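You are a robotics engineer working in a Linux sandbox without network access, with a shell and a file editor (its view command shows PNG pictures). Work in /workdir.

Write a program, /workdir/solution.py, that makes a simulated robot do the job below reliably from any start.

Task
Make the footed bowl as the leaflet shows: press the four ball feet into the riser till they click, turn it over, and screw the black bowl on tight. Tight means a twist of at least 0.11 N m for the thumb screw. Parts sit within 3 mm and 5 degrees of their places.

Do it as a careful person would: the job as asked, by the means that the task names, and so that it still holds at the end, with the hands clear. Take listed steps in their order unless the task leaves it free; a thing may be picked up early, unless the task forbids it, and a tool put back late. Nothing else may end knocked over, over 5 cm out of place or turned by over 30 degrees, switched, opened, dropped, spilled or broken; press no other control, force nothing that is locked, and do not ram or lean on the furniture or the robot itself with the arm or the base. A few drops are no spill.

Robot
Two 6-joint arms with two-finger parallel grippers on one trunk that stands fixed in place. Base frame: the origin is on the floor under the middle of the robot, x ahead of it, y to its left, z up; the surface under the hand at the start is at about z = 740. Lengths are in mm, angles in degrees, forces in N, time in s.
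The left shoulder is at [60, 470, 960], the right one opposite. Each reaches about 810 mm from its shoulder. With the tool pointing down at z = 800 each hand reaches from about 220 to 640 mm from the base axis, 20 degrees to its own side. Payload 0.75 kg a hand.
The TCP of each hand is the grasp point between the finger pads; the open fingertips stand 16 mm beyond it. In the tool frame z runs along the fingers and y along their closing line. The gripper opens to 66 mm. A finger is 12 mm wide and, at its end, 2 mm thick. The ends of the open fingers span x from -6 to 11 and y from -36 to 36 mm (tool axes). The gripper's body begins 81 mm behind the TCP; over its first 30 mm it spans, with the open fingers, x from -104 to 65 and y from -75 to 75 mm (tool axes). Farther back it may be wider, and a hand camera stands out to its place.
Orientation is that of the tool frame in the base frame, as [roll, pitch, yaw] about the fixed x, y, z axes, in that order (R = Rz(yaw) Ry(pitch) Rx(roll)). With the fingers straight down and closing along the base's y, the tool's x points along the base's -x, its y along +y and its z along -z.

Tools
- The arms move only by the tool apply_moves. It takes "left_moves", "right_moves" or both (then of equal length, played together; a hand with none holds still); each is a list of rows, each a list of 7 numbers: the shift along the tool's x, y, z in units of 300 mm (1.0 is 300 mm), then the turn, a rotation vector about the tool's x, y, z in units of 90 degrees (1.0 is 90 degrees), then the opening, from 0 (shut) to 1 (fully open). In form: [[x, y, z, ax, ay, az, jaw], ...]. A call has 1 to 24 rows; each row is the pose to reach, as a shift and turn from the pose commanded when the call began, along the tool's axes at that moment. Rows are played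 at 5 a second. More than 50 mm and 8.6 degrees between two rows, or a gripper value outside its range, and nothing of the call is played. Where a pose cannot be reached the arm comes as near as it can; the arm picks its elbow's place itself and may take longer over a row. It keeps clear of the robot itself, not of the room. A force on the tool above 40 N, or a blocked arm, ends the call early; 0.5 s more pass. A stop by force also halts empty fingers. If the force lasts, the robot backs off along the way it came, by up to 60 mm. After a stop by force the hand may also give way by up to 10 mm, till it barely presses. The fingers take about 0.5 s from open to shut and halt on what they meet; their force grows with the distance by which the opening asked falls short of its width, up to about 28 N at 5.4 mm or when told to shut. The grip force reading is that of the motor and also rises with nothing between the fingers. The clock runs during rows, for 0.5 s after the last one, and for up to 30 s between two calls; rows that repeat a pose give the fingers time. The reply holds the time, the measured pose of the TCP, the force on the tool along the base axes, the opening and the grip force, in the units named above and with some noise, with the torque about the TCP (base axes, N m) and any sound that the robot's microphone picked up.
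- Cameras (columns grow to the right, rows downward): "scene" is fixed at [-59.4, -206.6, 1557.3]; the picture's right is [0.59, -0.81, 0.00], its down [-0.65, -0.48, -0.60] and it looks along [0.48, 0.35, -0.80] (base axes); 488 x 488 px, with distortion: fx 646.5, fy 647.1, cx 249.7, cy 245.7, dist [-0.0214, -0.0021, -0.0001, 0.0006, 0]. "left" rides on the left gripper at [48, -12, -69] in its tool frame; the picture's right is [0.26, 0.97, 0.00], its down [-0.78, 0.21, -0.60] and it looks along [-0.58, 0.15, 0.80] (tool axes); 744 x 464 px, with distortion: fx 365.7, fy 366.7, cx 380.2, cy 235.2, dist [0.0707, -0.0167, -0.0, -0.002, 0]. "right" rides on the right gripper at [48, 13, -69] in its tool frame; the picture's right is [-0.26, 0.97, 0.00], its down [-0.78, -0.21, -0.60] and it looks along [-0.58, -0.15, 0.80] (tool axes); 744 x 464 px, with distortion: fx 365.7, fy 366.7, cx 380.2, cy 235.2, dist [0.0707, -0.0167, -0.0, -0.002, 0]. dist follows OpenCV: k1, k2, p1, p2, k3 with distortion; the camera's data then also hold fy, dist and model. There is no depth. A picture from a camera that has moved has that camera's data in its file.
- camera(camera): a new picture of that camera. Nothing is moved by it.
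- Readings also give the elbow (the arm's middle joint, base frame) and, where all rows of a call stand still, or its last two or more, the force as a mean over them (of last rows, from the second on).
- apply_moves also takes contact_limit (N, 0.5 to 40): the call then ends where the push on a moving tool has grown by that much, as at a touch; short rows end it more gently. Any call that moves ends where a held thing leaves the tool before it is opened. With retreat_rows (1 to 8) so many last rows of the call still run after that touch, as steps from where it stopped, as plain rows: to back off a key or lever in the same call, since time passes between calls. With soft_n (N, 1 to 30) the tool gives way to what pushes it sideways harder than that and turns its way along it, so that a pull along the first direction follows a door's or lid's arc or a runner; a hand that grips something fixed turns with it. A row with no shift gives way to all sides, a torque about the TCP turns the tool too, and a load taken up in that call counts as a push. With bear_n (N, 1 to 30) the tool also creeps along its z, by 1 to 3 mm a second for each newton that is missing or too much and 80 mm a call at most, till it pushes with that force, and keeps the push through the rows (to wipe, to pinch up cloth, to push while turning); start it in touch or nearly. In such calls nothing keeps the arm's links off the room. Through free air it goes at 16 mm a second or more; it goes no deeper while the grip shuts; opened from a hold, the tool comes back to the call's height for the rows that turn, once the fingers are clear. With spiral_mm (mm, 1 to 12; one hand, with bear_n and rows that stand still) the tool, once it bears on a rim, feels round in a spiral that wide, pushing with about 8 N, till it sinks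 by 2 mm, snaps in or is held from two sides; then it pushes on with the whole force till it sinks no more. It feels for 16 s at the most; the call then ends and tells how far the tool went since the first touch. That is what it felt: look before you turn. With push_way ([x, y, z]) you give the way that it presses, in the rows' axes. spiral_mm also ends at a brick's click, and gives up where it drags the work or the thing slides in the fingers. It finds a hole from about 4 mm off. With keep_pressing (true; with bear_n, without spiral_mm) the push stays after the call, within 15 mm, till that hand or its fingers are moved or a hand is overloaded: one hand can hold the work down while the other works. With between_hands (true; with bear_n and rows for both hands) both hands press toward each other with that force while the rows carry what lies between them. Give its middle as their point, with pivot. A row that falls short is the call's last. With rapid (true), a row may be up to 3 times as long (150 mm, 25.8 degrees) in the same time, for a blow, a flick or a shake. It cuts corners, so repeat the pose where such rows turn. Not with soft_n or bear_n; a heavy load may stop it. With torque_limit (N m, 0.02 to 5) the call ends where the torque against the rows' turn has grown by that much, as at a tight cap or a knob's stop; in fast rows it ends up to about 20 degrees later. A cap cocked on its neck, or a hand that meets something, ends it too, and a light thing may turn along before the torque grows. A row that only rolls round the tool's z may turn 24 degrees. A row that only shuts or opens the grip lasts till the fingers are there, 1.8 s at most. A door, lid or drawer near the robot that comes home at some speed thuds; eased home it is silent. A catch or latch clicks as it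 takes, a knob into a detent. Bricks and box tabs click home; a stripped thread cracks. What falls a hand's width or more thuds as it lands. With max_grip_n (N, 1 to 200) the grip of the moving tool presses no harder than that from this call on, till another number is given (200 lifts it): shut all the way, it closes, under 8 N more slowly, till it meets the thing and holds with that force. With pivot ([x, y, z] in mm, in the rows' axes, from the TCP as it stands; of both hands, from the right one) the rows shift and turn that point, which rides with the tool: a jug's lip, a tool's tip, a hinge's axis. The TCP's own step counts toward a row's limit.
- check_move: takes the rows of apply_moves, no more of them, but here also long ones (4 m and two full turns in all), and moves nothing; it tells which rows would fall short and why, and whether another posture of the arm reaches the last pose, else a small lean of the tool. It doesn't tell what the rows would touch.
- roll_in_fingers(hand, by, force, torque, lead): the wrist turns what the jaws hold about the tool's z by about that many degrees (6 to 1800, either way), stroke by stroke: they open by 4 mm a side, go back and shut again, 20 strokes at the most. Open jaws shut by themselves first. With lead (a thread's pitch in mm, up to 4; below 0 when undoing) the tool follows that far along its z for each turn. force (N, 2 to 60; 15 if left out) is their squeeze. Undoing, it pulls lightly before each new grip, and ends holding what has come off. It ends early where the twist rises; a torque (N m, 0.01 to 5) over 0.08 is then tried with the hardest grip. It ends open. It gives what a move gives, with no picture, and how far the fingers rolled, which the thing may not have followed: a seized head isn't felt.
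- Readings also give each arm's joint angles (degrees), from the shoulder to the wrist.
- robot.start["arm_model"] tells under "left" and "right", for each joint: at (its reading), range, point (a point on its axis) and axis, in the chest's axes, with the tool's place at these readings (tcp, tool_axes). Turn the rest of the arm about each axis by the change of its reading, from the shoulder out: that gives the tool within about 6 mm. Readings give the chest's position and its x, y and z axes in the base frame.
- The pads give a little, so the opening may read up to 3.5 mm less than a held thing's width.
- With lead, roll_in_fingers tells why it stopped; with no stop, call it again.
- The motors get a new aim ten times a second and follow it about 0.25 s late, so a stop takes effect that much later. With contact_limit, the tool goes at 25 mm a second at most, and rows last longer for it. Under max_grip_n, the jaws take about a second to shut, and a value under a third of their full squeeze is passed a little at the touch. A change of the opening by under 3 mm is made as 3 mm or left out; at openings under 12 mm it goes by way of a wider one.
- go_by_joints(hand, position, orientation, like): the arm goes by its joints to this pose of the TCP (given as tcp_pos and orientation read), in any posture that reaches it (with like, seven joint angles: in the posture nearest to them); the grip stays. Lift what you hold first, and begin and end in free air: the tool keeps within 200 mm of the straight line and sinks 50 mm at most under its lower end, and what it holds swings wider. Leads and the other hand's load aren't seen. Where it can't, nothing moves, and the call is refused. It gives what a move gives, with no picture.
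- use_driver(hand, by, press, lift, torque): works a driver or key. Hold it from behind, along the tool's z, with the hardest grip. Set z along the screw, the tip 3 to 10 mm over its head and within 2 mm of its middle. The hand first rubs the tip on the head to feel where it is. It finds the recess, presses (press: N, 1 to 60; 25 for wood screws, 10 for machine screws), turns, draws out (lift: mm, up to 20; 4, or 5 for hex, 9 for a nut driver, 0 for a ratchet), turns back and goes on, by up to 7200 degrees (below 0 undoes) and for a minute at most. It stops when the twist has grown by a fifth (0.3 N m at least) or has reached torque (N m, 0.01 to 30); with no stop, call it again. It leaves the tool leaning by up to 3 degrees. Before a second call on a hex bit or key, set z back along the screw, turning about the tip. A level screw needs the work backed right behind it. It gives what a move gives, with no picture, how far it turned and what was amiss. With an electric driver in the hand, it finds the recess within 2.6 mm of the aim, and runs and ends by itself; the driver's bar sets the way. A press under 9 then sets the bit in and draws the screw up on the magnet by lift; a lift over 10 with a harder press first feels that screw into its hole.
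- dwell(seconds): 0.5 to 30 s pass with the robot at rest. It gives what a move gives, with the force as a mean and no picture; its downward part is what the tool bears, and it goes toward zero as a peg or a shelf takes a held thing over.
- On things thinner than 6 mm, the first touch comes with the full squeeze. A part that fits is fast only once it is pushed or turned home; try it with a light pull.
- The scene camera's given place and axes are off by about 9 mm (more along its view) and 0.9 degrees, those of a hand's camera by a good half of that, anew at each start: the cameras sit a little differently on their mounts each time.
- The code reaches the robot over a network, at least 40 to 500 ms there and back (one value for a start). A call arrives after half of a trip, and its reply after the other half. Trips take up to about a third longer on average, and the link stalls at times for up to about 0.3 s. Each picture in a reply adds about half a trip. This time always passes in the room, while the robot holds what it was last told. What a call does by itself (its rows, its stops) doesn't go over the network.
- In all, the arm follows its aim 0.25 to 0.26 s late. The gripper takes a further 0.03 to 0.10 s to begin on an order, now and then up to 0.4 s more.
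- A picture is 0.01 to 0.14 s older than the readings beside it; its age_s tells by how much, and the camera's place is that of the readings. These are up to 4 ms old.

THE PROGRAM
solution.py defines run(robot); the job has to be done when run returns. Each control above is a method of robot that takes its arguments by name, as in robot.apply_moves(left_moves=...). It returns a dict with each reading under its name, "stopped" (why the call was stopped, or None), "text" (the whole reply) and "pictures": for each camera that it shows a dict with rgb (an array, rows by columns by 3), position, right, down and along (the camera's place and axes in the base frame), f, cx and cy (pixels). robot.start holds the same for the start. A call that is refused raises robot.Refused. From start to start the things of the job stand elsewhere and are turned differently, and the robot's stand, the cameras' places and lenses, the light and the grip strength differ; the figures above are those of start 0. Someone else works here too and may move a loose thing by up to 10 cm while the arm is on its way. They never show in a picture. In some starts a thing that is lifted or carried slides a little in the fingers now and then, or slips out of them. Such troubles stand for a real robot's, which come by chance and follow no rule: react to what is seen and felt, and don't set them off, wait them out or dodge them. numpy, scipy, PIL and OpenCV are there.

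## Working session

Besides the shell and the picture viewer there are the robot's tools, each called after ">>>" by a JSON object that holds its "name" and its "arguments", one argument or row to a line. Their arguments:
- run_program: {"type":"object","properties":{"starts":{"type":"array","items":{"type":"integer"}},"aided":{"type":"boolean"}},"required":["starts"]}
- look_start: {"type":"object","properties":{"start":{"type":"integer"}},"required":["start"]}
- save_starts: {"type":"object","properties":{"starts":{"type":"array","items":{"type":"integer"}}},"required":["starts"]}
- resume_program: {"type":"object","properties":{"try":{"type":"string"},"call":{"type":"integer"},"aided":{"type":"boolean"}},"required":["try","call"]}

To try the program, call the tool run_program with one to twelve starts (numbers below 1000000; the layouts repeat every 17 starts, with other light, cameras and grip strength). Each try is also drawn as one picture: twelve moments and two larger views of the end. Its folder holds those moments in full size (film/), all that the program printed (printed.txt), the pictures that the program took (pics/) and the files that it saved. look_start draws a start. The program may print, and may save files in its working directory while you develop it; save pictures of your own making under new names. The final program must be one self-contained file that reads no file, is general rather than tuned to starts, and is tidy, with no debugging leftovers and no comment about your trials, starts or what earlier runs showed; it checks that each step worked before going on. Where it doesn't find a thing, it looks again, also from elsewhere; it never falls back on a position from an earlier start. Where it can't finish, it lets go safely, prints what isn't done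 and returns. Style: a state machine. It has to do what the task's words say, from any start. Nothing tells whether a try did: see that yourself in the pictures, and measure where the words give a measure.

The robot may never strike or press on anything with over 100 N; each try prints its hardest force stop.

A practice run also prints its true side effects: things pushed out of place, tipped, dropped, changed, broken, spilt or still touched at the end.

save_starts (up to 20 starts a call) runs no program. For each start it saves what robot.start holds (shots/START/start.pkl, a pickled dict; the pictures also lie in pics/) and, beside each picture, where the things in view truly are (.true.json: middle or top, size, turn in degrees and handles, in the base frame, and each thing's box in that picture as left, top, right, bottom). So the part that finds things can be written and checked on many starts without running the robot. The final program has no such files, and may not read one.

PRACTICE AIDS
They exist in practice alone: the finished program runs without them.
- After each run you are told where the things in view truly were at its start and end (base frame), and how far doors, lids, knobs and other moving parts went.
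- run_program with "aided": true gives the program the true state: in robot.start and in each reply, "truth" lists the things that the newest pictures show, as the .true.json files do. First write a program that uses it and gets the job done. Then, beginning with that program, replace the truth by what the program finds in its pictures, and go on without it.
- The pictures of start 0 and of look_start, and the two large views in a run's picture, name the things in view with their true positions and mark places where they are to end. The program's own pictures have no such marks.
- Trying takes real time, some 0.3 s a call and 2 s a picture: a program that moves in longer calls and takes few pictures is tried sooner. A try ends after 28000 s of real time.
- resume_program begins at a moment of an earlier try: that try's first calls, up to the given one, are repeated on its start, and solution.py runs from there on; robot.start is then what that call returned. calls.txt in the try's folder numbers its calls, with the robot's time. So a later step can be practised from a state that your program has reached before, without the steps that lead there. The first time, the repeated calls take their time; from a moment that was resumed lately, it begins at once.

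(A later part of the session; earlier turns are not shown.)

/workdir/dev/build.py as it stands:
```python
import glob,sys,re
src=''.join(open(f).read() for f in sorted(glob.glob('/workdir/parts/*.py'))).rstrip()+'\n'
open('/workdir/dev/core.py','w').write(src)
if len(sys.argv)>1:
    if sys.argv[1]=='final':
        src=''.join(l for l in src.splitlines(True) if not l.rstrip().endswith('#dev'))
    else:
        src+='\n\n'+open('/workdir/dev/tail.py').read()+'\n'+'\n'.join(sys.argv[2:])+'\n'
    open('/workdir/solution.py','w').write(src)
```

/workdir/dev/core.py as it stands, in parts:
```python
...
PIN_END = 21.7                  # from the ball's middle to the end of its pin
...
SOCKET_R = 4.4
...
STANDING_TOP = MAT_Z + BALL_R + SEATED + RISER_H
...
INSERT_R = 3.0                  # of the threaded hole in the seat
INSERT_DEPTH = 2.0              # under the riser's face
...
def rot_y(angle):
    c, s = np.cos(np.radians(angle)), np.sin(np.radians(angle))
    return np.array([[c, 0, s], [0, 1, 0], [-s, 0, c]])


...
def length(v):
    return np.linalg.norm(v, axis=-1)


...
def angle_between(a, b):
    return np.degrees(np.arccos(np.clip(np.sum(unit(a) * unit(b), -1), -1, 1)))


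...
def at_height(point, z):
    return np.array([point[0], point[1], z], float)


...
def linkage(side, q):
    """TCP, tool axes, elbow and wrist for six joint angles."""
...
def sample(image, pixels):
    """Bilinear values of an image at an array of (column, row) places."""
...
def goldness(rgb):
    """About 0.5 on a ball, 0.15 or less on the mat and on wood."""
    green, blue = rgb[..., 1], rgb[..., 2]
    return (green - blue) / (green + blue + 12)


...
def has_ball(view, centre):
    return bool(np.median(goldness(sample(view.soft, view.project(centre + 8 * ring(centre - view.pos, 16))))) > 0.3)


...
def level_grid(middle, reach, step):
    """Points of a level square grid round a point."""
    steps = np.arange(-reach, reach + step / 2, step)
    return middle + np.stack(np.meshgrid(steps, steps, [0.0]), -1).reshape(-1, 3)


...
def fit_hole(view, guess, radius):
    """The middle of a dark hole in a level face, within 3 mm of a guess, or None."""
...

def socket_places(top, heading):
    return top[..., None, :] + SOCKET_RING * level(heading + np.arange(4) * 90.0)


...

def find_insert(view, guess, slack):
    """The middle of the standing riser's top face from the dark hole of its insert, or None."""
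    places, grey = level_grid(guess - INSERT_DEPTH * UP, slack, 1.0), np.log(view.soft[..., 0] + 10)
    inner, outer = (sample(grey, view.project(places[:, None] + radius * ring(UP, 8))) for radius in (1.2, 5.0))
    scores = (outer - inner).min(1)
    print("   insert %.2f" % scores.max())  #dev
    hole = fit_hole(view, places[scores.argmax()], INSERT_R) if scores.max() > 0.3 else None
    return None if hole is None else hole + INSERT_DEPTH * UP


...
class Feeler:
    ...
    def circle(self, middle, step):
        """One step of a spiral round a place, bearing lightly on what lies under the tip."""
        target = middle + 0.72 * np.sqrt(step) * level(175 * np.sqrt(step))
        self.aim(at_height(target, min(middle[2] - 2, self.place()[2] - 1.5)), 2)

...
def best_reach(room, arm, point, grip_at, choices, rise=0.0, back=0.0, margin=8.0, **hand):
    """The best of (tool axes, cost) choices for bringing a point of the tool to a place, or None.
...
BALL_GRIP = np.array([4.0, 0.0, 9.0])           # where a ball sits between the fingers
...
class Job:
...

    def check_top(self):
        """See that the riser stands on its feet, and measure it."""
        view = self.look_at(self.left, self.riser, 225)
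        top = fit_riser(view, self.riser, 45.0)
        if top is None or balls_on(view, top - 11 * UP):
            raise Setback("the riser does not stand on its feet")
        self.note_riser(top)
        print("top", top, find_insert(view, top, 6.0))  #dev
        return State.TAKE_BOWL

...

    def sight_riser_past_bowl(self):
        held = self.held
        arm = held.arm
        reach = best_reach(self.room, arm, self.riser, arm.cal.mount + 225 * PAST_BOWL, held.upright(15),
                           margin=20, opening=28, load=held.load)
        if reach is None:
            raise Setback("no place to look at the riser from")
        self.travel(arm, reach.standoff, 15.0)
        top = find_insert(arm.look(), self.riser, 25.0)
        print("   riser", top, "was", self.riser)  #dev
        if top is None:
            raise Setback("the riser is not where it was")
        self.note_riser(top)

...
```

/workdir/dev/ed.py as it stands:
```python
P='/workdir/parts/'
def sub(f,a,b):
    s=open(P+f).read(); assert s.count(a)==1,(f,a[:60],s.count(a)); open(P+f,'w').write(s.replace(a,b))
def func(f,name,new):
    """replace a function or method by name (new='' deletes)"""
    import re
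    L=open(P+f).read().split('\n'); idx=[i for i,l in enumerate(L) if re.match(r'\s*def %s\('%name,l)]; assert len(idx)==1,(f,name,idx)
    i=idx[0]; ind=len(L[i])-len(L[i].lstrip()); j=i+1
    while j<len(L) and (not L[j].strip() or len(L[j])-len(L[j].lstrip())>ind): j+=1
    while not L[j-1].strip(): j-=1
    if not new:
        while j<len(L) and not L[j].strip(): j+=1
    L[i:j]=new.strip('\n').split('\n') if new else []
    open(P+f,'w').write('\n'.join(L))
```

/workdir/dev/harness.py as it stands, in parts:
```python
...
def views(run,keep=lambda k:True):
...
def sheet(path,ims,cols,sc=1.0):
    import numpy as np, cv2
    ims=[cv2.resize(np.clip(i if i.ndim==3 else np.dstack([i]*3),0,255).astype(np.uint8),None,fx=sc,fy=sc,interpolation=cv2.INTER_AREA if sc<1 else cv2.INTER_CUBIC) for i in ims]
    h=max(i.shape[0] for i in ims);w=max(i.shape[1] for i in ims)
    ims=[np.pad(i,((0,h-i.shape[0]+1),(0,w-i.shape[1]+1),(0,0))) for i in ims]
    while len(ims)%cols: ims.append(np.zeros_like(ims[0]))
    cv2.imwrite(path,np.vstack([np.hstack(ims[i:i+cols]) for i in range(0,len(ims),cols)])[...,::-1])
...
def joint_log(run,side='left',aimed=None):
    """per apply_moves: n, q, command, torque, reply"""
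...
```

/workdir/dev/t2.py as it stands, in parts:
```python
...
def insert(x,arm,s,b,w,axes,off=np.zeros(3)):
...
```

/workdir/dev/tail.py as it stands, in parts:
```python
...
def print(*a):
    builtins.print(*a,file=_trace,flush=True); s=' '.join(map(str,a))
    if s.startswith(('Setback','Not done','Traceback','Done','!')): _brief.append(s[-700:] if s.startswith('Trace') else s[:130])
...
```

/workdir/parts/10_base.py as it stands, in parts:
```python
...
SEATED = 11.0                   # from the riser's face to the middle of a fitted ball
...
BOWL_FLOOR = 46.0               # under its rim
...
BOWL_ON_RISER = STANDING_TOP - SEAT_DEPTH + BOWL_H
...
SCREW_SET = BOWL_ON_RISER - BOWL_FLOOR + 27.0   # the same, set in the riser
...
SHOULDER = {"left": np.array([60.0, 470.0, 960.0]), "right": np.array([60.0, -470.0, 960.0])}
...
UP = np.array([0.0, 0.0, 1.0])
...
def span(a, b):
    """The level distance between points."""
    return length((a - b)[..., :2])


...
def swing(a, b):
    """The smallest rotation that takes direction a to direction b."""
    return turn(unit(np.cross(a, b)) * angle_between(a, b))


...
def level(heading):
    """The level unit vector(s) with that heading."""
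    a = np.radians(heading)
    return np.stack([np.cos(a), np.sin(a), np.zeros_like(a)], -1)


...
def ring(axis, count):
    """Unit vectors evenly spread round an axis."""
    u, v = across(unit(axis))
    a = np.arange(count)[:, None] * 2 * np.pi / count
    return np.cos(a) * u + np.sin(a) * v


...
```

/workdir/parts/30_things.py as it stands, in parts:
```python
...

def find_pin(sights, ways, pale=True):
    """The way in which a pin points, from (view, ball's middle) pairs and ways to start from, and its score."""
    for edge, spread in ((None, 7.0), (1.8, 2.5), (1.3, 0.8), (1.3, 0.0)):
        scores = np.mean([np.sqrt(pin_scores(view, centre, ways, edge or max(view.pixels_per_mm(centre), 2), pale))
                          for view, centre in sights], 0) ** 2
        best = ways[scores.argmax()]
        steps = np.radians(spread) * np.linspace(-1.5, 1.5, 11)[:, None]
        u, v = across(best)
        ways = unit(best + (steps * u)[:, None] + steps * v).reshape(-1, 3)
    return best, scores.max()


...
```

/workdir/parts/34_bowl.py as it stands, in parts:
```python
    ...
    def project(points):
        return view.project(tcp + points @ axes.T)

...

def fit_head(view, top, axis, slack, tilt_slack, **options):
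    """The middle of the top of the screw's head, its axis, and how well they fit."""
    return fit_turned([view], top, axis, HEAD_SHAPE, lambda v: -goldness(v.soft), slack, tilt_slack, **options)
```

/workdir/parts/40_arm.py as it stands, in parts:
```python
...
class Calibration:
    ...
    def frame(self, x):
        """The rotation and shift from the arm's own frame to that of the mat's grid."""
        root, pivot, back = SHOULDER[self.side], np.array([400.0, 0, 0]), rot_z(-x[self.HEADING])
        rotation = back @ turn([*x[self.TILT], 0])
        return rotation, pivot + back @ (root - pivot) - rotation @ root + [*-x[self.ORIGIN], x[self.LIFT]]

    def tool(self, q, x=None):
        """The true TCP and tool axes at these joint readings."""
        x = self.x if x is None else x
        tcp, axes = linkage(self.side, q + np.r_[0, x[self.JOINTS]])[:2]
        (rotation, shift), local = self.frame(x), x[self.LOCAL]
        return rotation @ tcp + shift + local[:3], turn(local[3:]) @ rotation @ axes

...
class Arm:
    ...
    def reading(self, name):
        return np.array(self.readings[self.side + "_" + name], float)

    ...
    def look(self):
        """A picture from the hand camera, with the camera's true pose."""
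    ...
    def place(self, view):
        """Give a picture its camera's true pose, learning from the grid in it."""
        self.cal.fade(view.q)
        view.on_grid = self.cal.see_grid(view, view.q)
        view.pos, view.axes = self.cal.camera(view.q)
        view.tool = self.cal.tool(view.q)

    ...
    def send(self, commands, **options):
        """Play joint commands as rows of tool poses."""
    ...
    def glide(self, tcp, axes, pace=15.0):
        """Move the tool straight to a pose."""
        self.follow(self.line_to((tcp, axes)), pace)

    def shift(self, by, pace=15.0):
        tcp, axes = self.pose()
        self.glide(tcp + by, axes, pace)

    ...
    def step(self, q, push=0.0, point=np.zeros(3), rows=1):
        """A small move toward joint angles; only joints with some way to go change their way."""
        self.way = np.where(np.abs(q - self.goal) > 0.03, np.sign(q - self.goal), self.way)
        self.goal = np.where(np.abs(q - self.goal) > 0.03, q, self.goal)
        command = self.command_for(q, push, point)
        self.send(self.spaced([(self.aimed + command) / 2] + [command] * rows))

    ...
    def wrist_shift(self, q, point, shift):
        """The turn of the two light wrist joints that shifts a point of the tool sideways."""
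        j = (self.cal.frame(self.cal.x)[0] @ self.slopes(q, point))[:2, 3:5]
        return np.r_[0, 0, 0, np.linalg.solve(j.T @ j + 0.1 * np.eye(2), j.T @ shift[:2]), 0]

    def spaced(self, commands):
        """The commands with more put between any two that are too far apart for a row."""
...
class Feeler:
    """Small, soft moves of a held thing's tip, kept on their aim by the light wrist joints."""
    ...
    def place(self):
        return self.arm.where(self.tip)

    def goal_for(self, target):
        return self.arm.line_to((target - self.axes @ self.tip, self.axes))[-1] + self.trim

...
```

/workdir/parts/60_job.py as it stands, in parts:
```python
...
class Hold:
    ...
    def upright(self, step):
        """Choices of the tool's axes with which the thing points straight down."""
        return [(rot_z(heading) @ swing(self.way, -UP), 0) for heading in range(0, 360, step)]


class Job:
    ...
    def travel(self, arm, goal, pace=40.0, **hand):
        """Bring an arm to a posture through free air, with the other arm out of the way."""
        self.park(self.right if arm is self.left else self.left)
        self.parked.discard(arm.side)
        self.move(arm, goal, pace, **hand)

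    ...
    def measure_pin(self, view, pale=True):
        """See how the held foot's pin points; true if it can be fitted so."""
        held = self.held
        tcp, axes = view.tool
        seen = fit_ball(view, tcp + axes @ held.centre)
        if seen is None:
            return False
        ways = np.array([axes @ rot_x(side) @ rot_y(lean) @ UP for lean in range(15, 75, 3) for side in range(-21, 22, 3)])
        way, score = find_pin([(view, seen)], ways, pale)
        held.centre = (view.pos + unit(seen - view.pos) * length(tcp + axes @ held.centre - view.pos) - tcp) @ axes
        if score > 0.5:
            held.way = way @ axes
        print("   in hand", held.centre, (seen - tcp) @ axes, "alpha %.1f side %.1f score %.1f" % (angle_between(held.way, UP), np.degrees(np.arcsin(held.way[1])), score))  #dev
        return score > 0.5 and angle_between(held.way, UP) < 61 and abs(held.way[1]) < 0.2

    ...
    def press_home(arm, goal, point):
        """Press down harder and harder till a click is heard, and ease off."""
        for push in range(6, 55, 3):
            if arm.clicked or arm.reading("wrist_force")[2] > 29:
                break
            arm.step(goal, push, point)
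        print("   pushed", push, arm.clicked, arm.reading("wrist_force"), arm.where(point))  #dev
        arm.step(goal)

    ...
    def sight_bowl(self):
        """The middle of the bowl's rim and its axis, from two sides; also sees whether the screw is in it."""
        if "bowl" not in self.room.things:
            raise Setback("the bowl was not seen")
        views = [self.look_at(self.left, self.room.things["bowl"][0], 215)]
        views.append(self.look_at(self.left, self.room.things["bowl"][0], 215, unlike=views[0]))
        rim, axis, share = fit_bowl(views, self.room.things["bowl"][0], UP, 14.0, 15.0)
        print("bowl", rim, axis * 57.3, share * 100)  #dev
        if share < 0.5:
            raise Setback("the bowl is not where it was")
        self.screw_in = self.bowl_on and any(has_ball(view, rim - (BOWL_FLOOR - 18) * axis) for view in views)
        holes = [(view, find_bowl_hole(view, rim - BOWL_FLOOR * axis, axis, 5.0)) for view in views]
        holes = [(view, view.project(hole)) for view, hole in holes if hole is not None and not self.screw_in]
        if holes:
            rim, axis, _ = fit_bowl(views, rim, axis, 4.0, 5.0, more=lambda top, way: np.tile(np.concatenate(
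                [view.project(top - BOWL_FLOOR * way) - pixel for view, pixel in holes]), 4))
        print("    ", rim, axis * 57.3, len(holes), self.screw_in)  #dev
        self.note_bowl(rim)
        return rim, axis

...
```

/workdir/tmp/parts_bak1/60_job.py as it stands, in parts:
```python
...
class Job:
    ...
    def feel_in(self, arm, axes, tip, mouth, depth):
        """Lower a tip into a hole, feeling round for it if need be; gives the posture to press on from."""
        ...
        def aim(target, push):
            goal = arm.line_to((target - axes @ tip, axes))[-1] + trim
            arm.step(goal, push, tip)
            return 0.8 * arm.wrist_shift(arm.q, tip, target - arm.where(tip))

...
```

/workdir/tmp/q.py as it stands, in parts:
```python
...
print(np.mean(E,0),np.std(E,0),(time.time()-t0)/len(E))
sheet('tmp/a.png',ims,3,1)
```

```bash
cd /workdir; cat > tmp/e.py <<'E'
import sys; sys.path.insert(0,'/workdir/dev')
from ed import *
sub('34_bowl.py','''def fit_head(view,''','''def has_head(views, top):
    """Whether the pictures show the screw's head, golden or glaring, at this place in the black bowl."""
    colours = np.array([sample(view.soft, view.project(top + 6 * ring(UP, 16))) for view in views])
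    return bool(np.median(colours[..., 0] / 255 + 2 * goldness(colours), 1).mean() > 0.7)


def fit_head(view,''')
sub('60_job.py','any(has_ball(view, rim - (BOWL_FLOOR - 18) * axis) for view in views)','has_head(views, rim - (BOWL_ON_RISER - SCREW_SET + 3) * axis)')
E
python3 tmp/e.py; python3 dev/build.py; for s in 20 22 28 33; do echo == $s; sed -n '1,/TURN_OVER/p' runs/028_start$s/trace.txt | grep -E "^foot|in hand|in after|not in|pushed|Setback|PRESS" | sed -E 's/^foot \[[^]]*\]//; s/   in hand \[([^]]*)\] \[[^]]*\]/h[\1]/; s/pushed ([0-9]+) (True|False).*/P\1\2\n/; s/ +/ /g; s/heading -?[0-9]+ //; s/gap.*//; s/score/s/; s/alpha/a/' | tr '\n' '|' | sed 's/||/\n/g'; echo; done
```

```text
== 20
 tilt 85 s 1.9 left fit lean 40 |h[ 3.9 -0.1 8.9] a 41.0 side -0.5 s 2.5| in after 0 [ 1.8 0.1 -9.9]| P30True
 tilt 84 s 2.3 left carry lean 24 | tilt 85 s 2.4 left fit lean 40 |h[ 4.3 -0.1 8.6] a 41.2 side -1.3 s 2.1| in after 0 [ 1.5 -1. -9.8]| P15True
 tilt 85 s 2.4 left carry lean 12 | tilt 67 s 2.1 left fit lean 28 |h[3.7 0.1 9.7] a 36.8 side 1.1 s 2.2| in after 7 [ -0.2 1. -10.4]| P24True
 tilt 64 s 0.3 right carry lean 0 | tilt 82 s 2.0 left fit lean 34 |h[ 4.7 -0. 10.5] a 43.6 side 0.3 s 1.6| not in [-0.9 2. 0.1]|h[ 4.6 -0.1 10.4] a 50.3 side -0.0 s 1.4| in after 3 [ 1.5 -0.5 -9.8]| P18True

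== 22
 tilt 85 s 2.3 left fit lean 40 |h[4.8 0.1 8.1] a 39.9 side -0.2 s 2.5| in after 1 [ 1. 0.1 -9.1]| P21True
 tilt 84 s 2.1 left fit lean 28 |h[ 4.6 -0.1 8.6] a 62.7 side -1.1 s 2.7| tilt 68 s 2.2 left fit lean 28 |h[2.9 0.1 8.9] a 36.3 side -0.1 s 2.4| not in [0.1 0.1 0.2]|h[ 3. -0.1 9. ] a 49.8 side -1.9 s 1.5| not in [ 1.5 2.4 -0.9]|h[2.9 0.4 8.8] a 39.4 side -1.6 s 2.5| not in [1.2 4.6 0.1]|h[ 2.9 -0.1 8.9] a 38.4 side 0.7 s 1.7| not in [0.8 0.4 0.1]|h[ 2.9 -0.1 8.9] a 48.7 side -0.8 s 1.2| not in [ 0.5 2. -4.2]|h[2.9 0.5 8.8] a 46.8 side -2.0 s 2.5| not in [-0.2 1.7 -4.2]|Setback in fit_foot: the socket was not found| tilt 69 s 2.0 left fit lean 30 |h[4.9 0.2 9.2] a 34.4 side 0.8 s 2.1| in after 0 [ -0.5 -1.5 -10.1]| P15True
 tilt 168 s 0.3 left carry lean 45 |Setback in take_foot: a foot is not where it was| tilt 139 s 2.6 left carry lean 12 | tilt 69 s 1.4 left fit lean 30 |h[3.7 0.3 8.7] a 34.9 side -0.3 s 2.1| not in [0.4 0.1 0.4]|h[4. 0. 8.9] a 37.0 side 0.7 s 2.2| in after 2 [ -0.3 -0.6 -10.5]| P15True
 tilt 82 s 0.7 right carry lean 12 | tilt 84 s 1.9 left fit lean 30 |h[4.1 0.2 9. ] a 49.7 side 0.0 s 2.5| in after 0 [ 0.6 -0.1 -9.3]| P15True

== 28
 tilt 84 s 1.7 left carry lean 24 | tilt 68 s 2.0 left fit lean 30 |h[4.5 0. 8.9] a 34.3 side 1.7 s 2.1| in after 0 [ -0.1 -0.2 -11.2]| P6True
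 tilt 85 s 1.2 right carry lean 0 | tilt 67 s 1.6 left fit lean 28 |h[ 3.8 -0. 8.9] a 36.6 side -1.3 s 2.1| in after 0 [ 0.8 -0.8 -9.5]| P21True
 tilt 88 s 1.8 right carry lean 0 | tilt 68 s 1.4 left fit lean 28 |h[4.7 0. 9.5] a 37.0 side -0.7 s 2.1| in after 4 [ -0.8 -0.9 -11.4]| P6True
 tilt 84 s 2.0 right carry lean 24 | tilt 68 s 2.1 left fit lean 30 |h[2.9 0. 9.3] a 34.5 side -0.7 s 2.0| not in [ 1.3 2.8 -1.3]|h[3. 0.1 9.3] a 49.5 side -2.5 s 0.8| not in [ 0.2 1.9 -4.8]|h[3.1 0.1 9.4] a 36.0 side -0.6 s 1.2| not in [ 1. 2.8 -0. ]|h[3.1 0.1 9.4] a 54.5 side -2.4 s 1.0| not in [ 0.3 3.3 -1.6]|h[3. 0.2 9.3] a 39.1 side -1.0 s 1.7| in after 0 [ 0.2 -1.3 -10.4]| P36True

== 33
 tilt 85 s 2.0 left carry lean 0 | tilt 70 s 2.3 left fit lean 22 |h[3.5 0.2 9.2] a 43.2 side 0.4 s 2.5| in after 0 [ 0.6 0. -9.2]| P12True
 tilt 84 s 2.1 right carry lean 0 | tilt 68 s 1.7 left fit lean 28 |h[3.5 0.2 9.8] a 37.4 side -0.1 s 2.3| not in [ 0.8 2.3 -2.5]|h[2.3 0.4 9.1] a 36.8 side -8.2 s 1.6| not in [1.1 1.8 0.2]|h[2. 0.5 8.9] a 38.7 side -10.0 s 1.8| not in [1.1 2.1 0.2]|h[1.9 0.5 8.8] a 35.9 side -10.4 s 1.6| not in [ 1. 2.8 -0.2]|h[1.9 0.6 8.8] a 36.1 side -10.9 s 1.8| not in [0.1 1.1 0.2]|h[1.8 0.6 8.7] a 35.9 side -10.4 s 1.8| not in [ 2.4 2.4 -0.6]|Setback in fit_foot: the socket was not found| tilt 85 s 2.4 left fit lean 40 |h[3.5 0.2 8.1] a 41.0 side 0.0 s 2.5| in after 1 [ 2.1 0.3 -9.4]| P33True
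 tilt 81 s 2.4 right carry lean 36 |Setback in take_foot: a foot is not where it was| tilt 82 s 1.0 right carry lean 12 | tilt 84 s 2.1 left fit lean 32 |h[1.7 0.3 9.1] a 48.5 side 0.2 s 2.6| in after 1 [-2.2 -1.2 -9.3]| P18True
 tilt 68 s 2.2 left fit lean 28 |h[1.2 0.3 8.4] a 38.3 side -5.1 s 2.5| in after 3 [ 1.1 -0. -9.4]| P45False
-- PRESS_FEET #500 t992| P33True
Setback in press_feet: stopped in row 1 (left hand): the held thing left the tool; the commanded pose is now the measured one|-- PRESS_FEET #543 t1076| P36False
Setback in press_feet: stopped in row 2 (left hand): the held thing left the tool; the commanded pose is now the measured one|-- PRESS_FEET #588 t1169| P54False
Setback in press_feet: stopped in row 2 (left hand): the held thing left the tool; the commanded pose is now the measured one|-- PRESS_FEET #644 t1279| P36False
Setback in press_feet: stopped in row 1 (left hand): the held thing left the tool; the commanded pose is now the measured one|-- PRESS_FEET #688 t1368| P33False
```

```bash
cd /workdir; cat > tmp/q2.py <<'E'
import sys; sys.path.insert(0,'/workdir/dev')
from harness import *
import numpy as np, core, re
from core import *
np.set_printoptions(precision=1,suppress=True,linewidth=220)
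first=True
for run in ('028_start20','028_start22','028_start28','028_start33'):
    line=''
    for v in views(run,lambda k:k['tag'].startswith(('fit_foot','take_foot','grasp_foot'))):
        if v.info['width']>30 or v.side!='left': continue
        tcp,ax=v.tool; rot,sh=v.info['frame']; p=rot.T@(tcp+ax@BALL_GRIP-sh)
        f=min([t for t in v.truth if 'foot' in t['name']],key=lambda t:length(np.array(t['centre'])-p))
        if first: print(f); first=False
        lean=angle_between(ax[:,2],-UP)
        if v.tag.startswith('grasp'): print(line); line=run[9:]+' #%d'%v.info['n']
        line+=' %s L%.1f T%d'%(v.tag[0],lean,f['tilt'])
    print(line)
E
python3 tmp/q2.py
```

```text
{'name': 'ball foot', 'centre': [300.0, 164.0, 761.0], 'size': [25.0, 25.0, 34.0], 'yaw': 148.0, 'tilt': 81, 'foot_top_z': [743.0, 778.0]}

20 #51 g L39.9 T81 t L40.3 T81 f L41.1 T0 f L41.0 T0
20 #95 g L23.7 T82
20 #117 g L39.7 T81 t L39.5 T81 f L41.4 T0 f L41.5 T1
20 #155 g L11.8 T81
20 #175 g L27.9 T66 t L27.8 T66 f L37.4 T1 f L37.1 T1
20 #250 g L34.3 T81 t L34.8 T82 f L43.6 T3 f L43.6 T3 f L44.1 T3

22 #54 g L39.9 T81 t L39.8 T81 f L39.8 T2 f L39.6 T2
22 #97 g L28.2 T81 t L28.4 T82
22 #120 g L28.1 T66 t L28.2 T66 f L36.4 T1 f L36.6 T1 f L36.7 T1 f L50.3 T13 f L40.0 T3 f L38.8 T1 f L49.4 T10
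22 #285 g L29.9 T66 t L29.9 T66 f L35.0 T1 f L34.8 T1
22 #326 g L44.8 T66
22 #375 g L12.4 T140
22 #396 g L29.7 T66 t L29.6 T66 f L35.5 T1 f L35.5 T1 f L35.4 T1
22 #481 g L30.0 T81 t L30.2 T81 f L49.5 T2 f L49.7 T1

28 #53 g L24.1 T81
28 #74 g L30.0 T65 t L29.9 T65 f L34.6 T1 f L34.5 T1
28 #131 g L28.0 T66 t L28.1 T66 f L36.3 T2 f L36.5 T2
28 #196 g L27.7 T66 t L27.4 T66 f L37.3 T1 f L37.1 T1
28 #260 g L29.7 T66 t L29.5 T66 f L34.9 T1 f L34.6 T2 f L34.8 T2 f L49.8 T12 f L36.2 T2 f L54.9 T17

33 #55 g L0.6 T81
33 #76 g L21.8 T66 t L21.9 T66 f L43.3 T1 f L43.3 T1
33 #137 g L27.9 T65 t L27.8 T65 f L37.5 T8 f L37.4 T8 f L37.6 T9 f L36.7 T2 f L38.6 T2 f L35.8 T2 f L36.0 T2
33 #299 g L40.0 T81 t L39.9 T81 f L41.4 T0 f L40.8 T1
33 #420 g L32.1 T81 t L32.2 T81 f L48.6 T1 f L48.4 T1
33 #461 g L27.7 T67 t L27.3 T66 f L38.3 T1 f L38.1 T1
```

```bash
cd /workdir; cat > tmp/q2.py <<'E'
import sys; sys.path.insert(0,'/workdir/dev')
from harness import *
import numpy as np, core, re
from core import *
np.set_printoptions(precision=1,suppress=True,linewidth=220)
ims=[]
for run,lo,hi in (('028_start22',120,270),('028_start28',260,360),('028_start33',137,270),('028_start20',250,300)):
    vs=views(run,lambda k:k['tag'].startswith('fit_foot') and lo<k['n']<hi)
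    for v in vs[:4]:
        tcp,ax=v.tool; c=v.project(tcp+ax@np.array([12,0,30.])).astype(int)
        im=np.clip(255*(v.rgb/255)**.7,0,255).astype(np.uint8)[max(c[1]-90,0):c[1]+90,c[0]-110:c[0]+110].copy()
        cv2.putText(im,'%s #%d'%(run[9:],v.info['n']),(3,12),0,.4,(255,0,255)); ims.append(im)
    while len(ims)%4: ims.append(ims[-1]*0)
sheet('tmp/a.png',ims,4,1.5)
E
python3 tmp/q2.py;  grep -E "socket \[" runs/028_start22/trace.txt | head -4; grep -E "socket \[" runs/028_start28/trace.txt | head -4;  grep -E "socket \[" runs/028_start33/trace.txt | head -5
```

```text
   socket [396.1 205.5 767. ] gap 24.7 cost 0.2
   socket [397.8 257.3 767. ] gap 8.2 cost 0.2
   socket [398.9 264.6 767. ] gap 14.0 cost 0.2
   socket [346.1 209.  767. ] gap 10.2 cost 0.2
   socket [456.   45.2 767. ] gap 35.9 cost 0.2
   socket [401.4  47.2 767. ] gap 9.5 cost 0.5
   socket [454.7  98.8 767. ] gap 9.4 cost 0.2
   socket [396.7  93.6 767. ] gap 8.9 cost 0.2
   socket [436.   25.4 767. ] gap 32.1 cost 0.2
   socket [382.9  24.2 767. ] gap 8.0 cost 0.4
   socket [440.4  85.8 767. ] gap 12.8 cost 0.3
   socket [383.5  38.3 767. ] gap 9.3 cost 0.2
   socket [387.1  89.  767. ] gap 7.6 cost 0.2
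```

View /workdir/tmp/a.png

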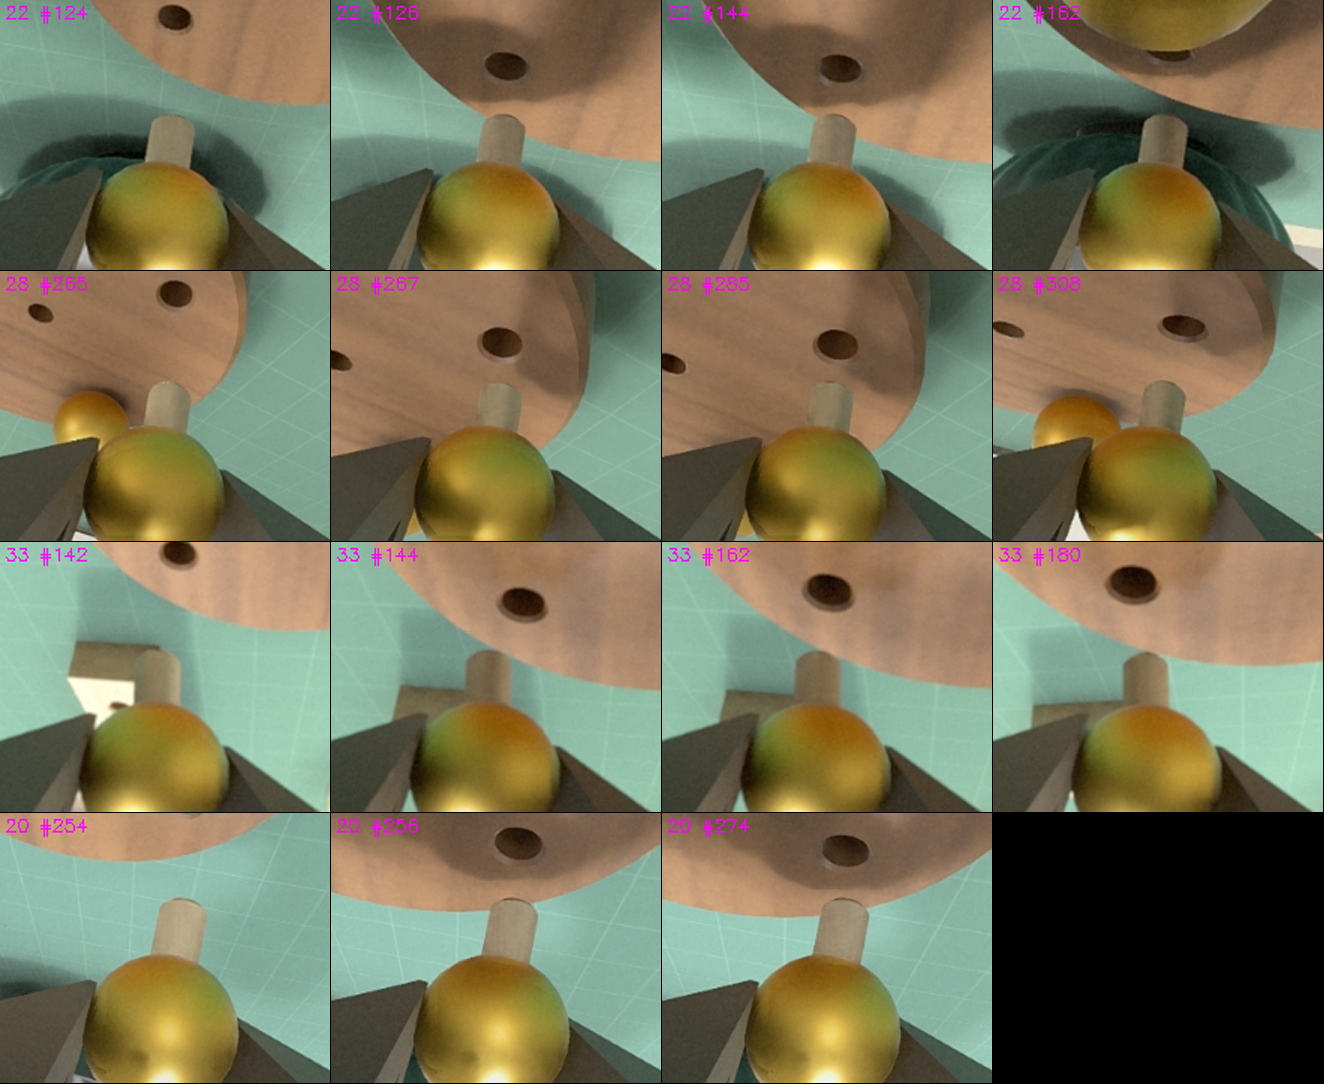

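```bash
cd /workdir; cat > tmp/q2.py <<'E'
import sys; sys.path.insert(0,'/workdir/dev')
from harness import *
import numpy as np, core, re
from core import *
np.set_printoptions(precision=1,suppress=True,linewidth=220)
for run,n0,n1,c,al,sock in (('028_start22',126,143,[2.9,.1,8.9],36.3,[397.8,257.3]),('028_start28',267,284,[2.9,0,9.3],34.5,[396.7,93.6]),('028_start20',256,273,[4.7,0,10.5],43.6,None)):
    v=views(run,lambda k:k['n']==n0)[0]; tcp,ax=v.tool; tip=np.array(c)+PIN_END*(rot_y(al)@UP)
    g=at_height(tcp+ax@tip,767); h=fit_hole(v,g,SOCKET_R)
    p0,R0=linkage('left',v.q)[:2]; M=ax@R0.T
    print(run,'hole',h,'tool x',ax[:,0],'y',ax[:,1])
    rot,sh=v.info['frame']
    ri=[t for t in v.truth if 'riser' in t['name']][0]; f=min([t for t in v.truth if 'foot' in t['name']],key=lambda t:length(np.array(t['centre'])-rot.T@(tcp-sh)))
    print('  truth',ri['centre'],ri['yaw'],f['centre'],'est tip at look',tcp+ax@tip-h)
    out=[]
    for e in joint_log(run):
        if n0<e['n']<n1:
            p,R=linkage('left',e['q'])[:2]; out.append('%s F%.0f'%(tcp+ax@tip+M@(p+R@tip-p0-R0@tip)-h,e['F'][2]))
    print('  ',re.sub(' +',' ',' '.join(out)))
E
python3 tmp/q2.py
```

```text
028_start22 hole [397.7 257.1 767. ] tool x [-0.1 -0.8 -0.6] y [-1.   0.2  0. ]
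  truth [383.0, 240.0, 758.0] -92.0 [410.0, 265.0, 796.0] est tip at look [-1.4  0.1 12.8]
   [-1. 0.1 7.6] F2 [-0.6 0.8 4.7] F2 [-0.4 0.8 2.9] F1 [0.9 0.6 0.7] F1 [1.9 0.1 0.6] F4 [1. 0.5 0.6] F2 [0.9 0.5 0.5] F4 [0.9 0.5 0.5] F6 [0.8 0.5 0.6] F5 [-0.3 0.3 0.2] F6 [-0.2 0.4 0.1] F8 [-0.1 0.4 0.1] F9 [-0.1 0.5 0.2] F7 [0.5 0.8 0.3] F5 [0.4 0.8 0.3] F2 [-2. 2.2 7.5] F-2
028_start28 hole [396.7  93.5 767. ] tool x [-0.8 -0.2 -0.6] y [-0.3  1.   0. ]
  truth [424.0, 73.0, 758.0] -90.0 [395.0, 101.0, 796.0] est tip at look [-0.6  1.5 12.2]
   [0. 2.2 7. ] F2 [-0. 1.9 4.5] F1 [0.7 0.7 2.5] F2 [ 0.5 -0.8 1.4] F2 [-0.7 0.9 -0.3] F4 [-0.6 0.9 -0.4] F3 [-0.4 1. -0.4] F5 [-0.3 0.9 -0.5] F8 [-0.2 0.8 -0.3] F0 [ 0.1 0.2 -0.4] F4 [ 1.2 -0.4 -0. ] F6 [ 1.5 -0.5 0.1] F4 [ 1.6 0.5 -0. ] F2 [ 3.1 4.3 -0.4] F2 [ 1.8 3.7 -1.1] F1 [0.8 5. 6.4] F-3
028_start20 hole [407.7 232.6 767. ] tool x [-0.1 -0.7 -0.7] y [-1.   0.2  0. ]
  truth [441.0, 228.0, 758.0] -95.0 [415.0, 256.0, 797.0] est tip at look [-1.  -0.3 12.8]
   [-1. 0.9 7.7] F2 [-0.2 1.6 4.9] F2 [-0. 1. 2.5] F1 [-0.4 1.3 0.8] F0 [0.1 0.5 0.4] F4 [0.2 0.5 0.4] F4 [0.6 0.4 0.4] F6 [0.6 0.4 0.3] F7 [0.6 0.4 0.4] F4 [0.5 0.5 0.3] F6 [0.5 0.4 0.3] F6 [0.6 0.6 0.1] F9 [0.7 0.6 0.3] F4 [0.5 1. 0.8] F-0 [-0.8 3.1 0.3] F-1 [-2.1 3.7 7.7] F-3
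```

```bash
cd /workdir; cat > tmp/x1.py <<'E'
def fin(s, mouth):
    while mouth[2] - 12 < (height := s.place()[2]) < mouth[2] - 1.5:
        s.aim(at_height(s.place(), height - 2), 3)
        if height - s.place()[2] < 0.5: break
    return s.place()[2] < mouth[2] - 6.5
def vA(s, mouth):
    return s.feel_in(mouth, 6.5)
def vC(s, mouth):
    for height in (6, 4): s.aim(mouth + height * UP)
    for k in range(12):
        t = mouth + 0.8*np.sqrt(k)*level(137.5*k)
        s.aim(t + 2.5*UP); s.aim(t + 1.0*UP); s.aim(t - 2*UP, 1.5)
        if fin(s, mouth): return True
    return False
def wig(s, mouth, push, amps):
    arm = s.arm
    for height in (6, 4, 2.5, 2, 0.5, -1): s.aim(mouth + height * UP)
    q = s.goal_for(mouth - 2*UP); arm.step(q, push, s.tip); base = arm.aimed
    if fin(s, mouth): return True
    for a in amps:
        cmds = [base + arm.wrist_shift(q, s.tip, (a + 0.08*k)*level(45.0*k)) for k in range(8)]
        arm.send(arm.spaced(cmds + [base]))
        print('       ', a, s.place() - mouth, arm.reading('wrist_force'))
        if fin(s, mouth): return True
    return False
def vE(s, mouth): return wig(s, mouth, 2.0, (1.5, 2.2, 2.9, 3.6, 4.3, 5.0))
def vF(s, mouth): return wig(s, mouth, 0.5, (1.5, 2.2, 2.9, 3.6, 4.3, 5.0))
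def EXPERIMENT(job):
    room, held = job.room, job.held
    arm, options = held.arm, []
    for socket in socket_places(job.riser, job.heading)[~job.filled]:
        reach = best_reach(room, arm, socket + SEATED * UP, held.centre, held.upright(10), rise=25, back=35, opening=32, skip=["riser"])
        if reach: options.append((reach.cost - span(socket, SHOULDER[arm.side]) / 20, socket, reach))
    _, socket, reach = min(options, key=lambda o: o[0])
    job.travel(arm, reach.standoff, 25.0)
    socket, axes = fit_hole(arm.look(), socket, SOCKET_R), reach.axes
    for k, off in enumerate([0*UP] + [1.8*level(a) for a in (0., 90., 180., 270.)]):
        for v in (vA, vC, vE, vF):
            arm.glide(socket + 14 * UP - axes @ held.tip, axes, 6)
            view = arm.look(); seen = fit_hole(view, socket, SOCKET_R); moved = np.nan if seen is None else span(seen, socket)
            socket = socket if seen is None else seen
            tcp = view.tool[0]; rot, sh = arm.cal.frame(arm.cal.x)
            f = min([t for t in job.robot.truth if 'foot' in t['name']], key=lambda t: length(np.array(t['centre']) - rot.T @ (tcp - sh)))
            job.measure_pin(view, pale=False); axes = swing(axes @ held.way, -UP) @ axes
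            arm.glide(socket + 9 * UP - axes @ held.tip, axes, 6)
            s = Feeler(arm, axes, held.tip); t0 = job.robot.t
            ok = v(s, socket + off)
            print('R', k, v.__name__, ok, '%.0fs' % (job.robot.t - t0), s.place() - socket, 'before: moved %.1f tilt %d' % (moved, f['tilt']))
            arm.shift((socket[2] + 6 - s.place()[2]) * UP, 4)
E
cat > tmp/e.py <<'E'
import sys; sys.path.insert(0,'/workdir/dev')
from ed import *
sub('30_things.py','''def find_pin(sights, ways, pale=True):
    """The way in which a pin points, from (view, ball's middle) pairs and ways to start from, and its score."""''','''def find_pin(sights, ways, pale=True, likely=None):
    """The way in which a pin points, from (view, ball's middle) pairs and ways to start from, and its score."""''')
sub('30_things.py','''        best = ways[scores.argmax()]
        steps''','''        if likely is not None:
            scores /= 1 + (angle_between(ways, likely) / 12) ** 2
        best = ways[scores.argmax()]
        steps''')
sub('60_job.py','find_pin([(view, seen)], ways, pale)','find_pin([(view, seen)], ways, pale, None if pale else axes @ held.way)')
E
python3 tmp/e.py; python3 dev/build.py dev 'RESUME="028_start22/120_FIT_FOOT"' "$(cat tmp/x1.py)"; ls runs/028_start22/*FIT* runs/028_start28/*FIT*
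```

```text
runs/028_start22/056_FIT_FOOT.state
runs/028_start22/122_FIT_FOOT.state
runs/028_start22/287_FIT_FOOT.state
runs/028_start22/398_FIT_FOOT.state
runs/028_start22/483_FIT_FOOT.state
runs/028_start28/076_FIT_FOOT.state
runs/028_start28/133_FIT_FOOT.state
runs/028_start28/198_FIT_FOOT.state
runs/028_start28/262_FIT_FOOT.state
```

```bash
cd /workdir; python3 dev/build.py dev 'RESUME="028_start22/122_FIT_FOOT"' "$(cat tmp/x1.py)"
```

```text
(no output)
```

>>> {"name": "resume_program", "arguments": {
  "try": "028_start22",
  "call": 122,
  "aided": true
}}

```text
start 22: the program ran to its end; ended at 645 s after 368 calls; force stops 0; side effects: ball foot is still touched; picture: runs/029_start22/film.png
truly, at the start (base frame, mm): round riser middle [382.0, 242.0, 758.0], turned -93.0 degrees; black bowl middle [424.0, 391.0, 774.0], turned 175.0 degrees; ball foot middle [399.0, -130.0, 751.0], turned -32.0 degrees; ball foot middle [322.0, 396.0, 760.0], turned -124.0 degrees; ball foot middle [359.0, 151.0, 760.0], turned 176.0 degrees; ball foot middle [289.0, -148.0, 750.0], turned 46.0 degrees; thumb screw middle [423.0, 50.0, 770.0], turned -93.0 degrees; bowl leaflet middle [645.0, 229.0, 882.0], turned -93.0 degrees; bowl project board middle [472.0, 237.0, 752.0], turned -93.0 degrees; teal t-shirt middle [428.0, -338.0, 772.0], its own corners (two of the hem, then the upper outer ends) [[403.0, -366.0, 741.0], [414.0, -307.0, 741.0], [398.0, -248.0, 741.0], [473.0, -383.0, 741.0]], the middle of its top edge [443.0, -315.0, 801.0], 19% lying open
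truly, at the end (base frame, mm): round riser middle [395.0, 232.0, 758.0], turned -86.0 degrees; black bowl middle [425.0, 391.0, 774.0], turned 175.0 degrees; ball foot middle [399.0, -130.0, 751.0], turned -32.0 degrees; ball foot middle [423.0, 207.0, 773.0], turned 167.0 degrees; ball foot middle [405.0, 262.0, 784.0], turned -84.0 degrees; thumb screw middle [424.0, 49.0, 770.0], turned -93.0 degrees; bowl project board middle [472.0, 237.0, 752.0], turned -93.0 degrees; bowl leaflet middle [646.0, 229.0, 882.0], turned -93.0 degrees; teal t-shirt middle [428.0, -338.0, 772.0], its own corners (two of the hem, then the upper outer ends) [[403.0, -366.0, 741.0], [414.0, -307.0, 741.0], [398.0, -248.0, 741.0], [473.0, -383.0, 741.0]], the middle of its top edge [443.0, -315.0, 801.0], 19% lying open; beige diamond middle [385.0, -717.0, 748.0], turned -68.0 degrees; black diamond middle [460.0, -717.0, 757.0], turned -106.0 degrees; beige diamond middle [310.0, -717.0, 748.0], turned -94.0 degrees
    ok = v(s, socket + off)
  File "solution.py", line 2436, in vE
    def vE(s, mouth): return wig(s, mouth, 2.0, (1.5, 2.2, 2.9, 3.6, 4.3, 5.0))
                             ~~~^^^^^^^^^^^^^^^^^^^^^^^^^^^^^^^^^^^^^^^^^^^^^^^
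  File "solution.py", line 2428, in wig
    q = s.goal_for(mouth - 2*UP); arm.step(q, push, s.tip); base = arm.aimed
  File "solution.py", line 1134, in goal_for
    return self.arm.line_to((target - self.axes @ self.tip, self.axes))[-1] + self.trim
           ~~~~~~~~~~~~~~~~^^^^^^^^^^^^^^^^^^^^^^^^^^^^^^^^^^^^^^^^^^^^
  File "solution.py", line 1064, in line_to
    raise Setback("a pose is out of the arm's reach")
<run_path>.Setback: a pose is out of the arm's reach
```

```bash
cd /workdir; grep -vE "^   (in after|not in)" runs/029_start22/trace.txt | sed -E 's/ +/ /g; s/in hand \[[^]]*\] \[[^]]*\]//' | cut -c1-110 | head -90
```

```text
  alpha 37.0 side 0.6 score 1.6
R 0 vA True 15s [-1. -0.4 -9.7] before: moved 0.1 tilt 1
  alpha 36.9 side 1.1 score 1.5
R 0 vC True 11s [ 0.2 -0.8 -9.6] before: moved 2.5 tilt 0
  alpha 36.5 side 0.5 score 1.5
R 0 vE True 10s [ 0.8 -0.8 -9.7] before: moved 1.8 tilt 1
  alpha 36.5 side 0.5 score 1.7
 1.5 [-1. 1.1 -1.4] [-1. 1. 0.8]
 2.2 [-1.3 0.7 -1.3] [-2. 1.1 0.9]
 2.9 [-0.8 0.2 -1.7] [0.7 0.9 0.3]
R 0 vF True 18s [ -4.4 3.2 -10.2] before: moved 0.4 tilt 0
  alpha 36.4 side 1.3 score 1.7
R 1 vA False 14s [0.6 0.5 0.3] before: moved nan tilt 1
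  alpha 36.2 side 0.7 score 1.5
R 1 vC False 42s [ 3.3 4.1 -2.4] before: moved nan tilt 1
  alpha 38.4 side 13.3 score 0.8
 1.5 [ 1. 0.1 -0.1] [-3.8 3.6 12. ]
 2.2 [ 2.2 -0.3 -0.1] [-1.2 -0.3 12.6]
 2.9 [ 2.3 -0.4 -0.1] [-3.3 2.4 10.8]
 3.6 [ 3.1 -1. -0.4] [-2.1 1.3 9.4]
 4.3 [ 4.2 -1.2 -0.1] [-1.9 0.5 9.8]
 5.0 [ 5.8 -2.1 -0.3] [-0.6 0.9 8.2]
R 1 vE False 22s [ 7.6 -2.1 -0.3] before: moved nan tilt 12
  alpha 38.7 side 14.4 score 1.5
 1.5 [-0.6 0.7 -4.6] [-0.7 0.9 0.5]
R 1 vF True 11s [ 0.3 1.1 -6.6] before: moved 3.2 tilt 2
  alpha 38.7 side 14.4 score 1.6
R 2 vA True 12s [ 0.8 1.4 -6.6] before: moved 2.8 tilt 2
  alpha 36.4 side 14.6 score 1.5
R 2 vC True 7s [ 0.2 2.6 -6.7] before: moved 1.8 tilt 2
  alpha 36.1 side 14.4 score 1.4
R 2 vE True 8s [ 0.3 2.4 -6.9] before: moved 0.8 tilt 1
  alpha 36.0 side 14.7 score 1.4
R 2 vF True 9s [ 1.3 0.6 -6.8] before: moved 2.1 tilt 1
  alpha 35.0 side 14.6 score 1.5
R 3 vA False 14s [-0.4 3.1 -1.2] before: moved 1.3 tilt 1
  alpha 35.4 side 14.8 score 1.3
R 3 vC True 16s [-0.4 1.9 -6.9] before: moved 0.3 tilt 2
  alpha 34.9 side 14.9 score 1.4
 1.5 [ 0.5 0.1 -0.4] [-3.6 1. 12.7]
 2.2 [ 1.6 -0.3 -0.3] [-2.1 -0.1 11.9]
 2.9 [ 1.7 -0.3 -0.3] [-3. 1.4 10.5]
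 3.6 [ 2.8 -1.7 -0.9] [-1.3 0.8 8. ]
 4.3 [ 2.3 -1.3 -1.2] [-1.3 0.3 10.2]
 5.0 [ 3.6 -3. -1.2] [1.4 0.2 6. ]
R 3 vE False 21s [ 1.8 -3. -1.2] before: moved 1.5 tilt 2
  alpha 35.9 side 18.1 score 1.3
 1.5 [ 0.4 -0.2 -0.7] [-1.8 1.1 8.7]
 2.2 [ 0.4 -0.3 -0.7] [-1.4 1.3 8.3]
 2.9 [ 0.8 -0.7 -0.8] [-0.3 -0.7 10.4]
 3.6 [ 1.1 -1.4 -0.8] [-0.1 -0.8 9.4]
 4.3 [-0.5 -1.6 -3.1] [0.6 0.1 3.1]
 5.0 [ 0.8 -2.3 -3.3] [ 2.7 -0.4 4. ]
R 3 vF False 24s [-1.4 -1.9 -3.5] before: moved nan tilt 4
  alpha 35.9 side 18.1 score 0.5
R 4 vA False 14s [ 1.1 -1.1 -0.7] before: moved nan tilt 10
  alpha 35.9 side 18.1 score 0.5
R 4 vC False 48s [ 0.3 2.4 -2. ] before: moved nan tilt 10
  alpha 34.1 side 24.7 score 0.5
Traceback (most recent call last):
 File "solution.py", line 2405, in run
 try: EXPERIMENT(job) if 'EXPERIMENT' in globals() else job.run()
 ~~~~~~~~~~^^^^^
 File "solution.py", line 2457, in EXPERIMENT
 ok = v(s, socket + off)
 File "solution.py", line 2436, in vE
 def vE(s, mouth): return wig(s, mouth, 2.0, (1.5, 2.2, 2.9, 3.6, 4.3, 5.0))
 ~~~^^^^^^^^^^^^^^^^^^^^^^^^^^^^^^^^^^^^^^^^^^^^^^^
 File "solution.py", line 2428, in wig
 q = s.goal_for(mouth - 2*UP); arm.step(q, push, s.tip); base = arm.aimed
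 File "solution.py", line 1134, in goal_for
 return self.arm.line_to((target - self.axes @ self.tip, self.axes))[-1] + self.trim
 ~~~~~~~~~~~~~~~~^^^^^^^^^^^^^^^^^^^^^^^^^^^^^^^^^^^^^^^^^^^^
 File "solution.py", line 1064, in line_to
 raise Setback("a pose is out of the arm's reach")
<run_path>.Setback: a pose is out of the arm's reach
```

```bash
cd /workdir; cat > tmp/e.py <<'E'
import sys; sys.path.insert(0,'/workdir/dev')
from ed import *
func('32_riser.py','find_insert','''
def find_insert(view, guess, slack):
    """The middle of the standing riser's top face from the dark hole of its insert, or None."""
    hole = find_hole(view, guess - INSERT_DEPTH * UP, INSERT_R, slack)
    return None if hole is None else hole + INSERT_DEPTH * UP
''')
sub('32_riser.py','''def socket_places(top, heading):''','''def find_hole(view, guess, radius, slack):
    """The middle of a dark hole in a level face, within `slack` mm of a guess, or None."""
    places, grey = level_grid(guess, slack, 0.7), np.log(view.soft[..., 0] + 10)
    inner, outer = (sample(grey, view.project(places[:, None] + r * ring(UP, 12))) for r in (radius - 1.5, radius + 1.8))
    scores = np.percentile(outer - inner, 30, axis=1)
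    return fit_hole(view, places[scores.argmax()], radius) if scores.max() > 0.1 else None


def socket_places(top, heading):''')
E
python3 tmp/e.py; python3 dev/build.py; cat > tmp/q2.py <<'E'
import sys; sys.path.insert(0,'/workdir/dev')
from harness import *
import numpy as np, core, re
from core import *
np.set_printoptions(precision=1,suppress=True,linewidth=220)
ims=[]; n=bad=0
for run in ('029_start22','028_start20','028_start22','028_start28','028_start33'):
    for v in views(run,lambda k:k['tag'].startswith(('fit_foot','EXPER'))):
        tcp,ax=v.tool
        if tcp[2]>815: continue
        g=at_height(tcp+ax@BALL_GRIP,767); h=find_hole(v,g,SOCKET_R,10.); h0=fit_hole(v,g,SOCKET_R); n+=1
        if h is None or h0 is None or span(h,h0)>0.4:
            c=v.project(tcp+ax@np.array([12,0,30.])).astype(int)
            im=np.clip(255*(v.rgb/255)**.7,0,255).astype(np.uint8)
            if h is not None:
                for p in v.project(h+SOCKET_R*ring(UP,12)): cv2.circle(im,tuple(p.round().astype(int)),1,(255,0,0),-1)
            im=im[max(c[1]-90,0):c[1]+50,c[0]-90:c[0]+90].copy()
            cv2.putText(im,'%s #%d'%(run[2:],v.info['n']),(3,12),0,.4,(255,0,255)); ims.append(im); bad+=h is None
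print(n,len(ims),bad)
sheet('tmp/a.png',ims[:18],6,1.2)
for run,g in (('028_start20',[427.8,203]),('028_start22',[298,236]),('028_start28',[345,102]),('028_start33',[323,72])):
    print([None if (r:=find_insert(v,at_height(g,STANDING_TOP),25.)) is None else round(float(span(r,at_height(g,0))),1) for v in views(run,lambda k:'past_bowl' in k['tag'] or 'check_top' in k['tag'])[:8]])
E
python3 tmp/q2.py
```

```text
53 21 2
[0.4, 0.9, 0.5, 0.4, 0.4, 0.5, 0.5, 0.6]
[0.6, 0.5]
[0.8, 0.8, 0.4, 1.3, 0.4, 1.3]
[3.6, 4.0, 1.7, 2.1, 2.3, 1.9, 2.0, 1.8]
```

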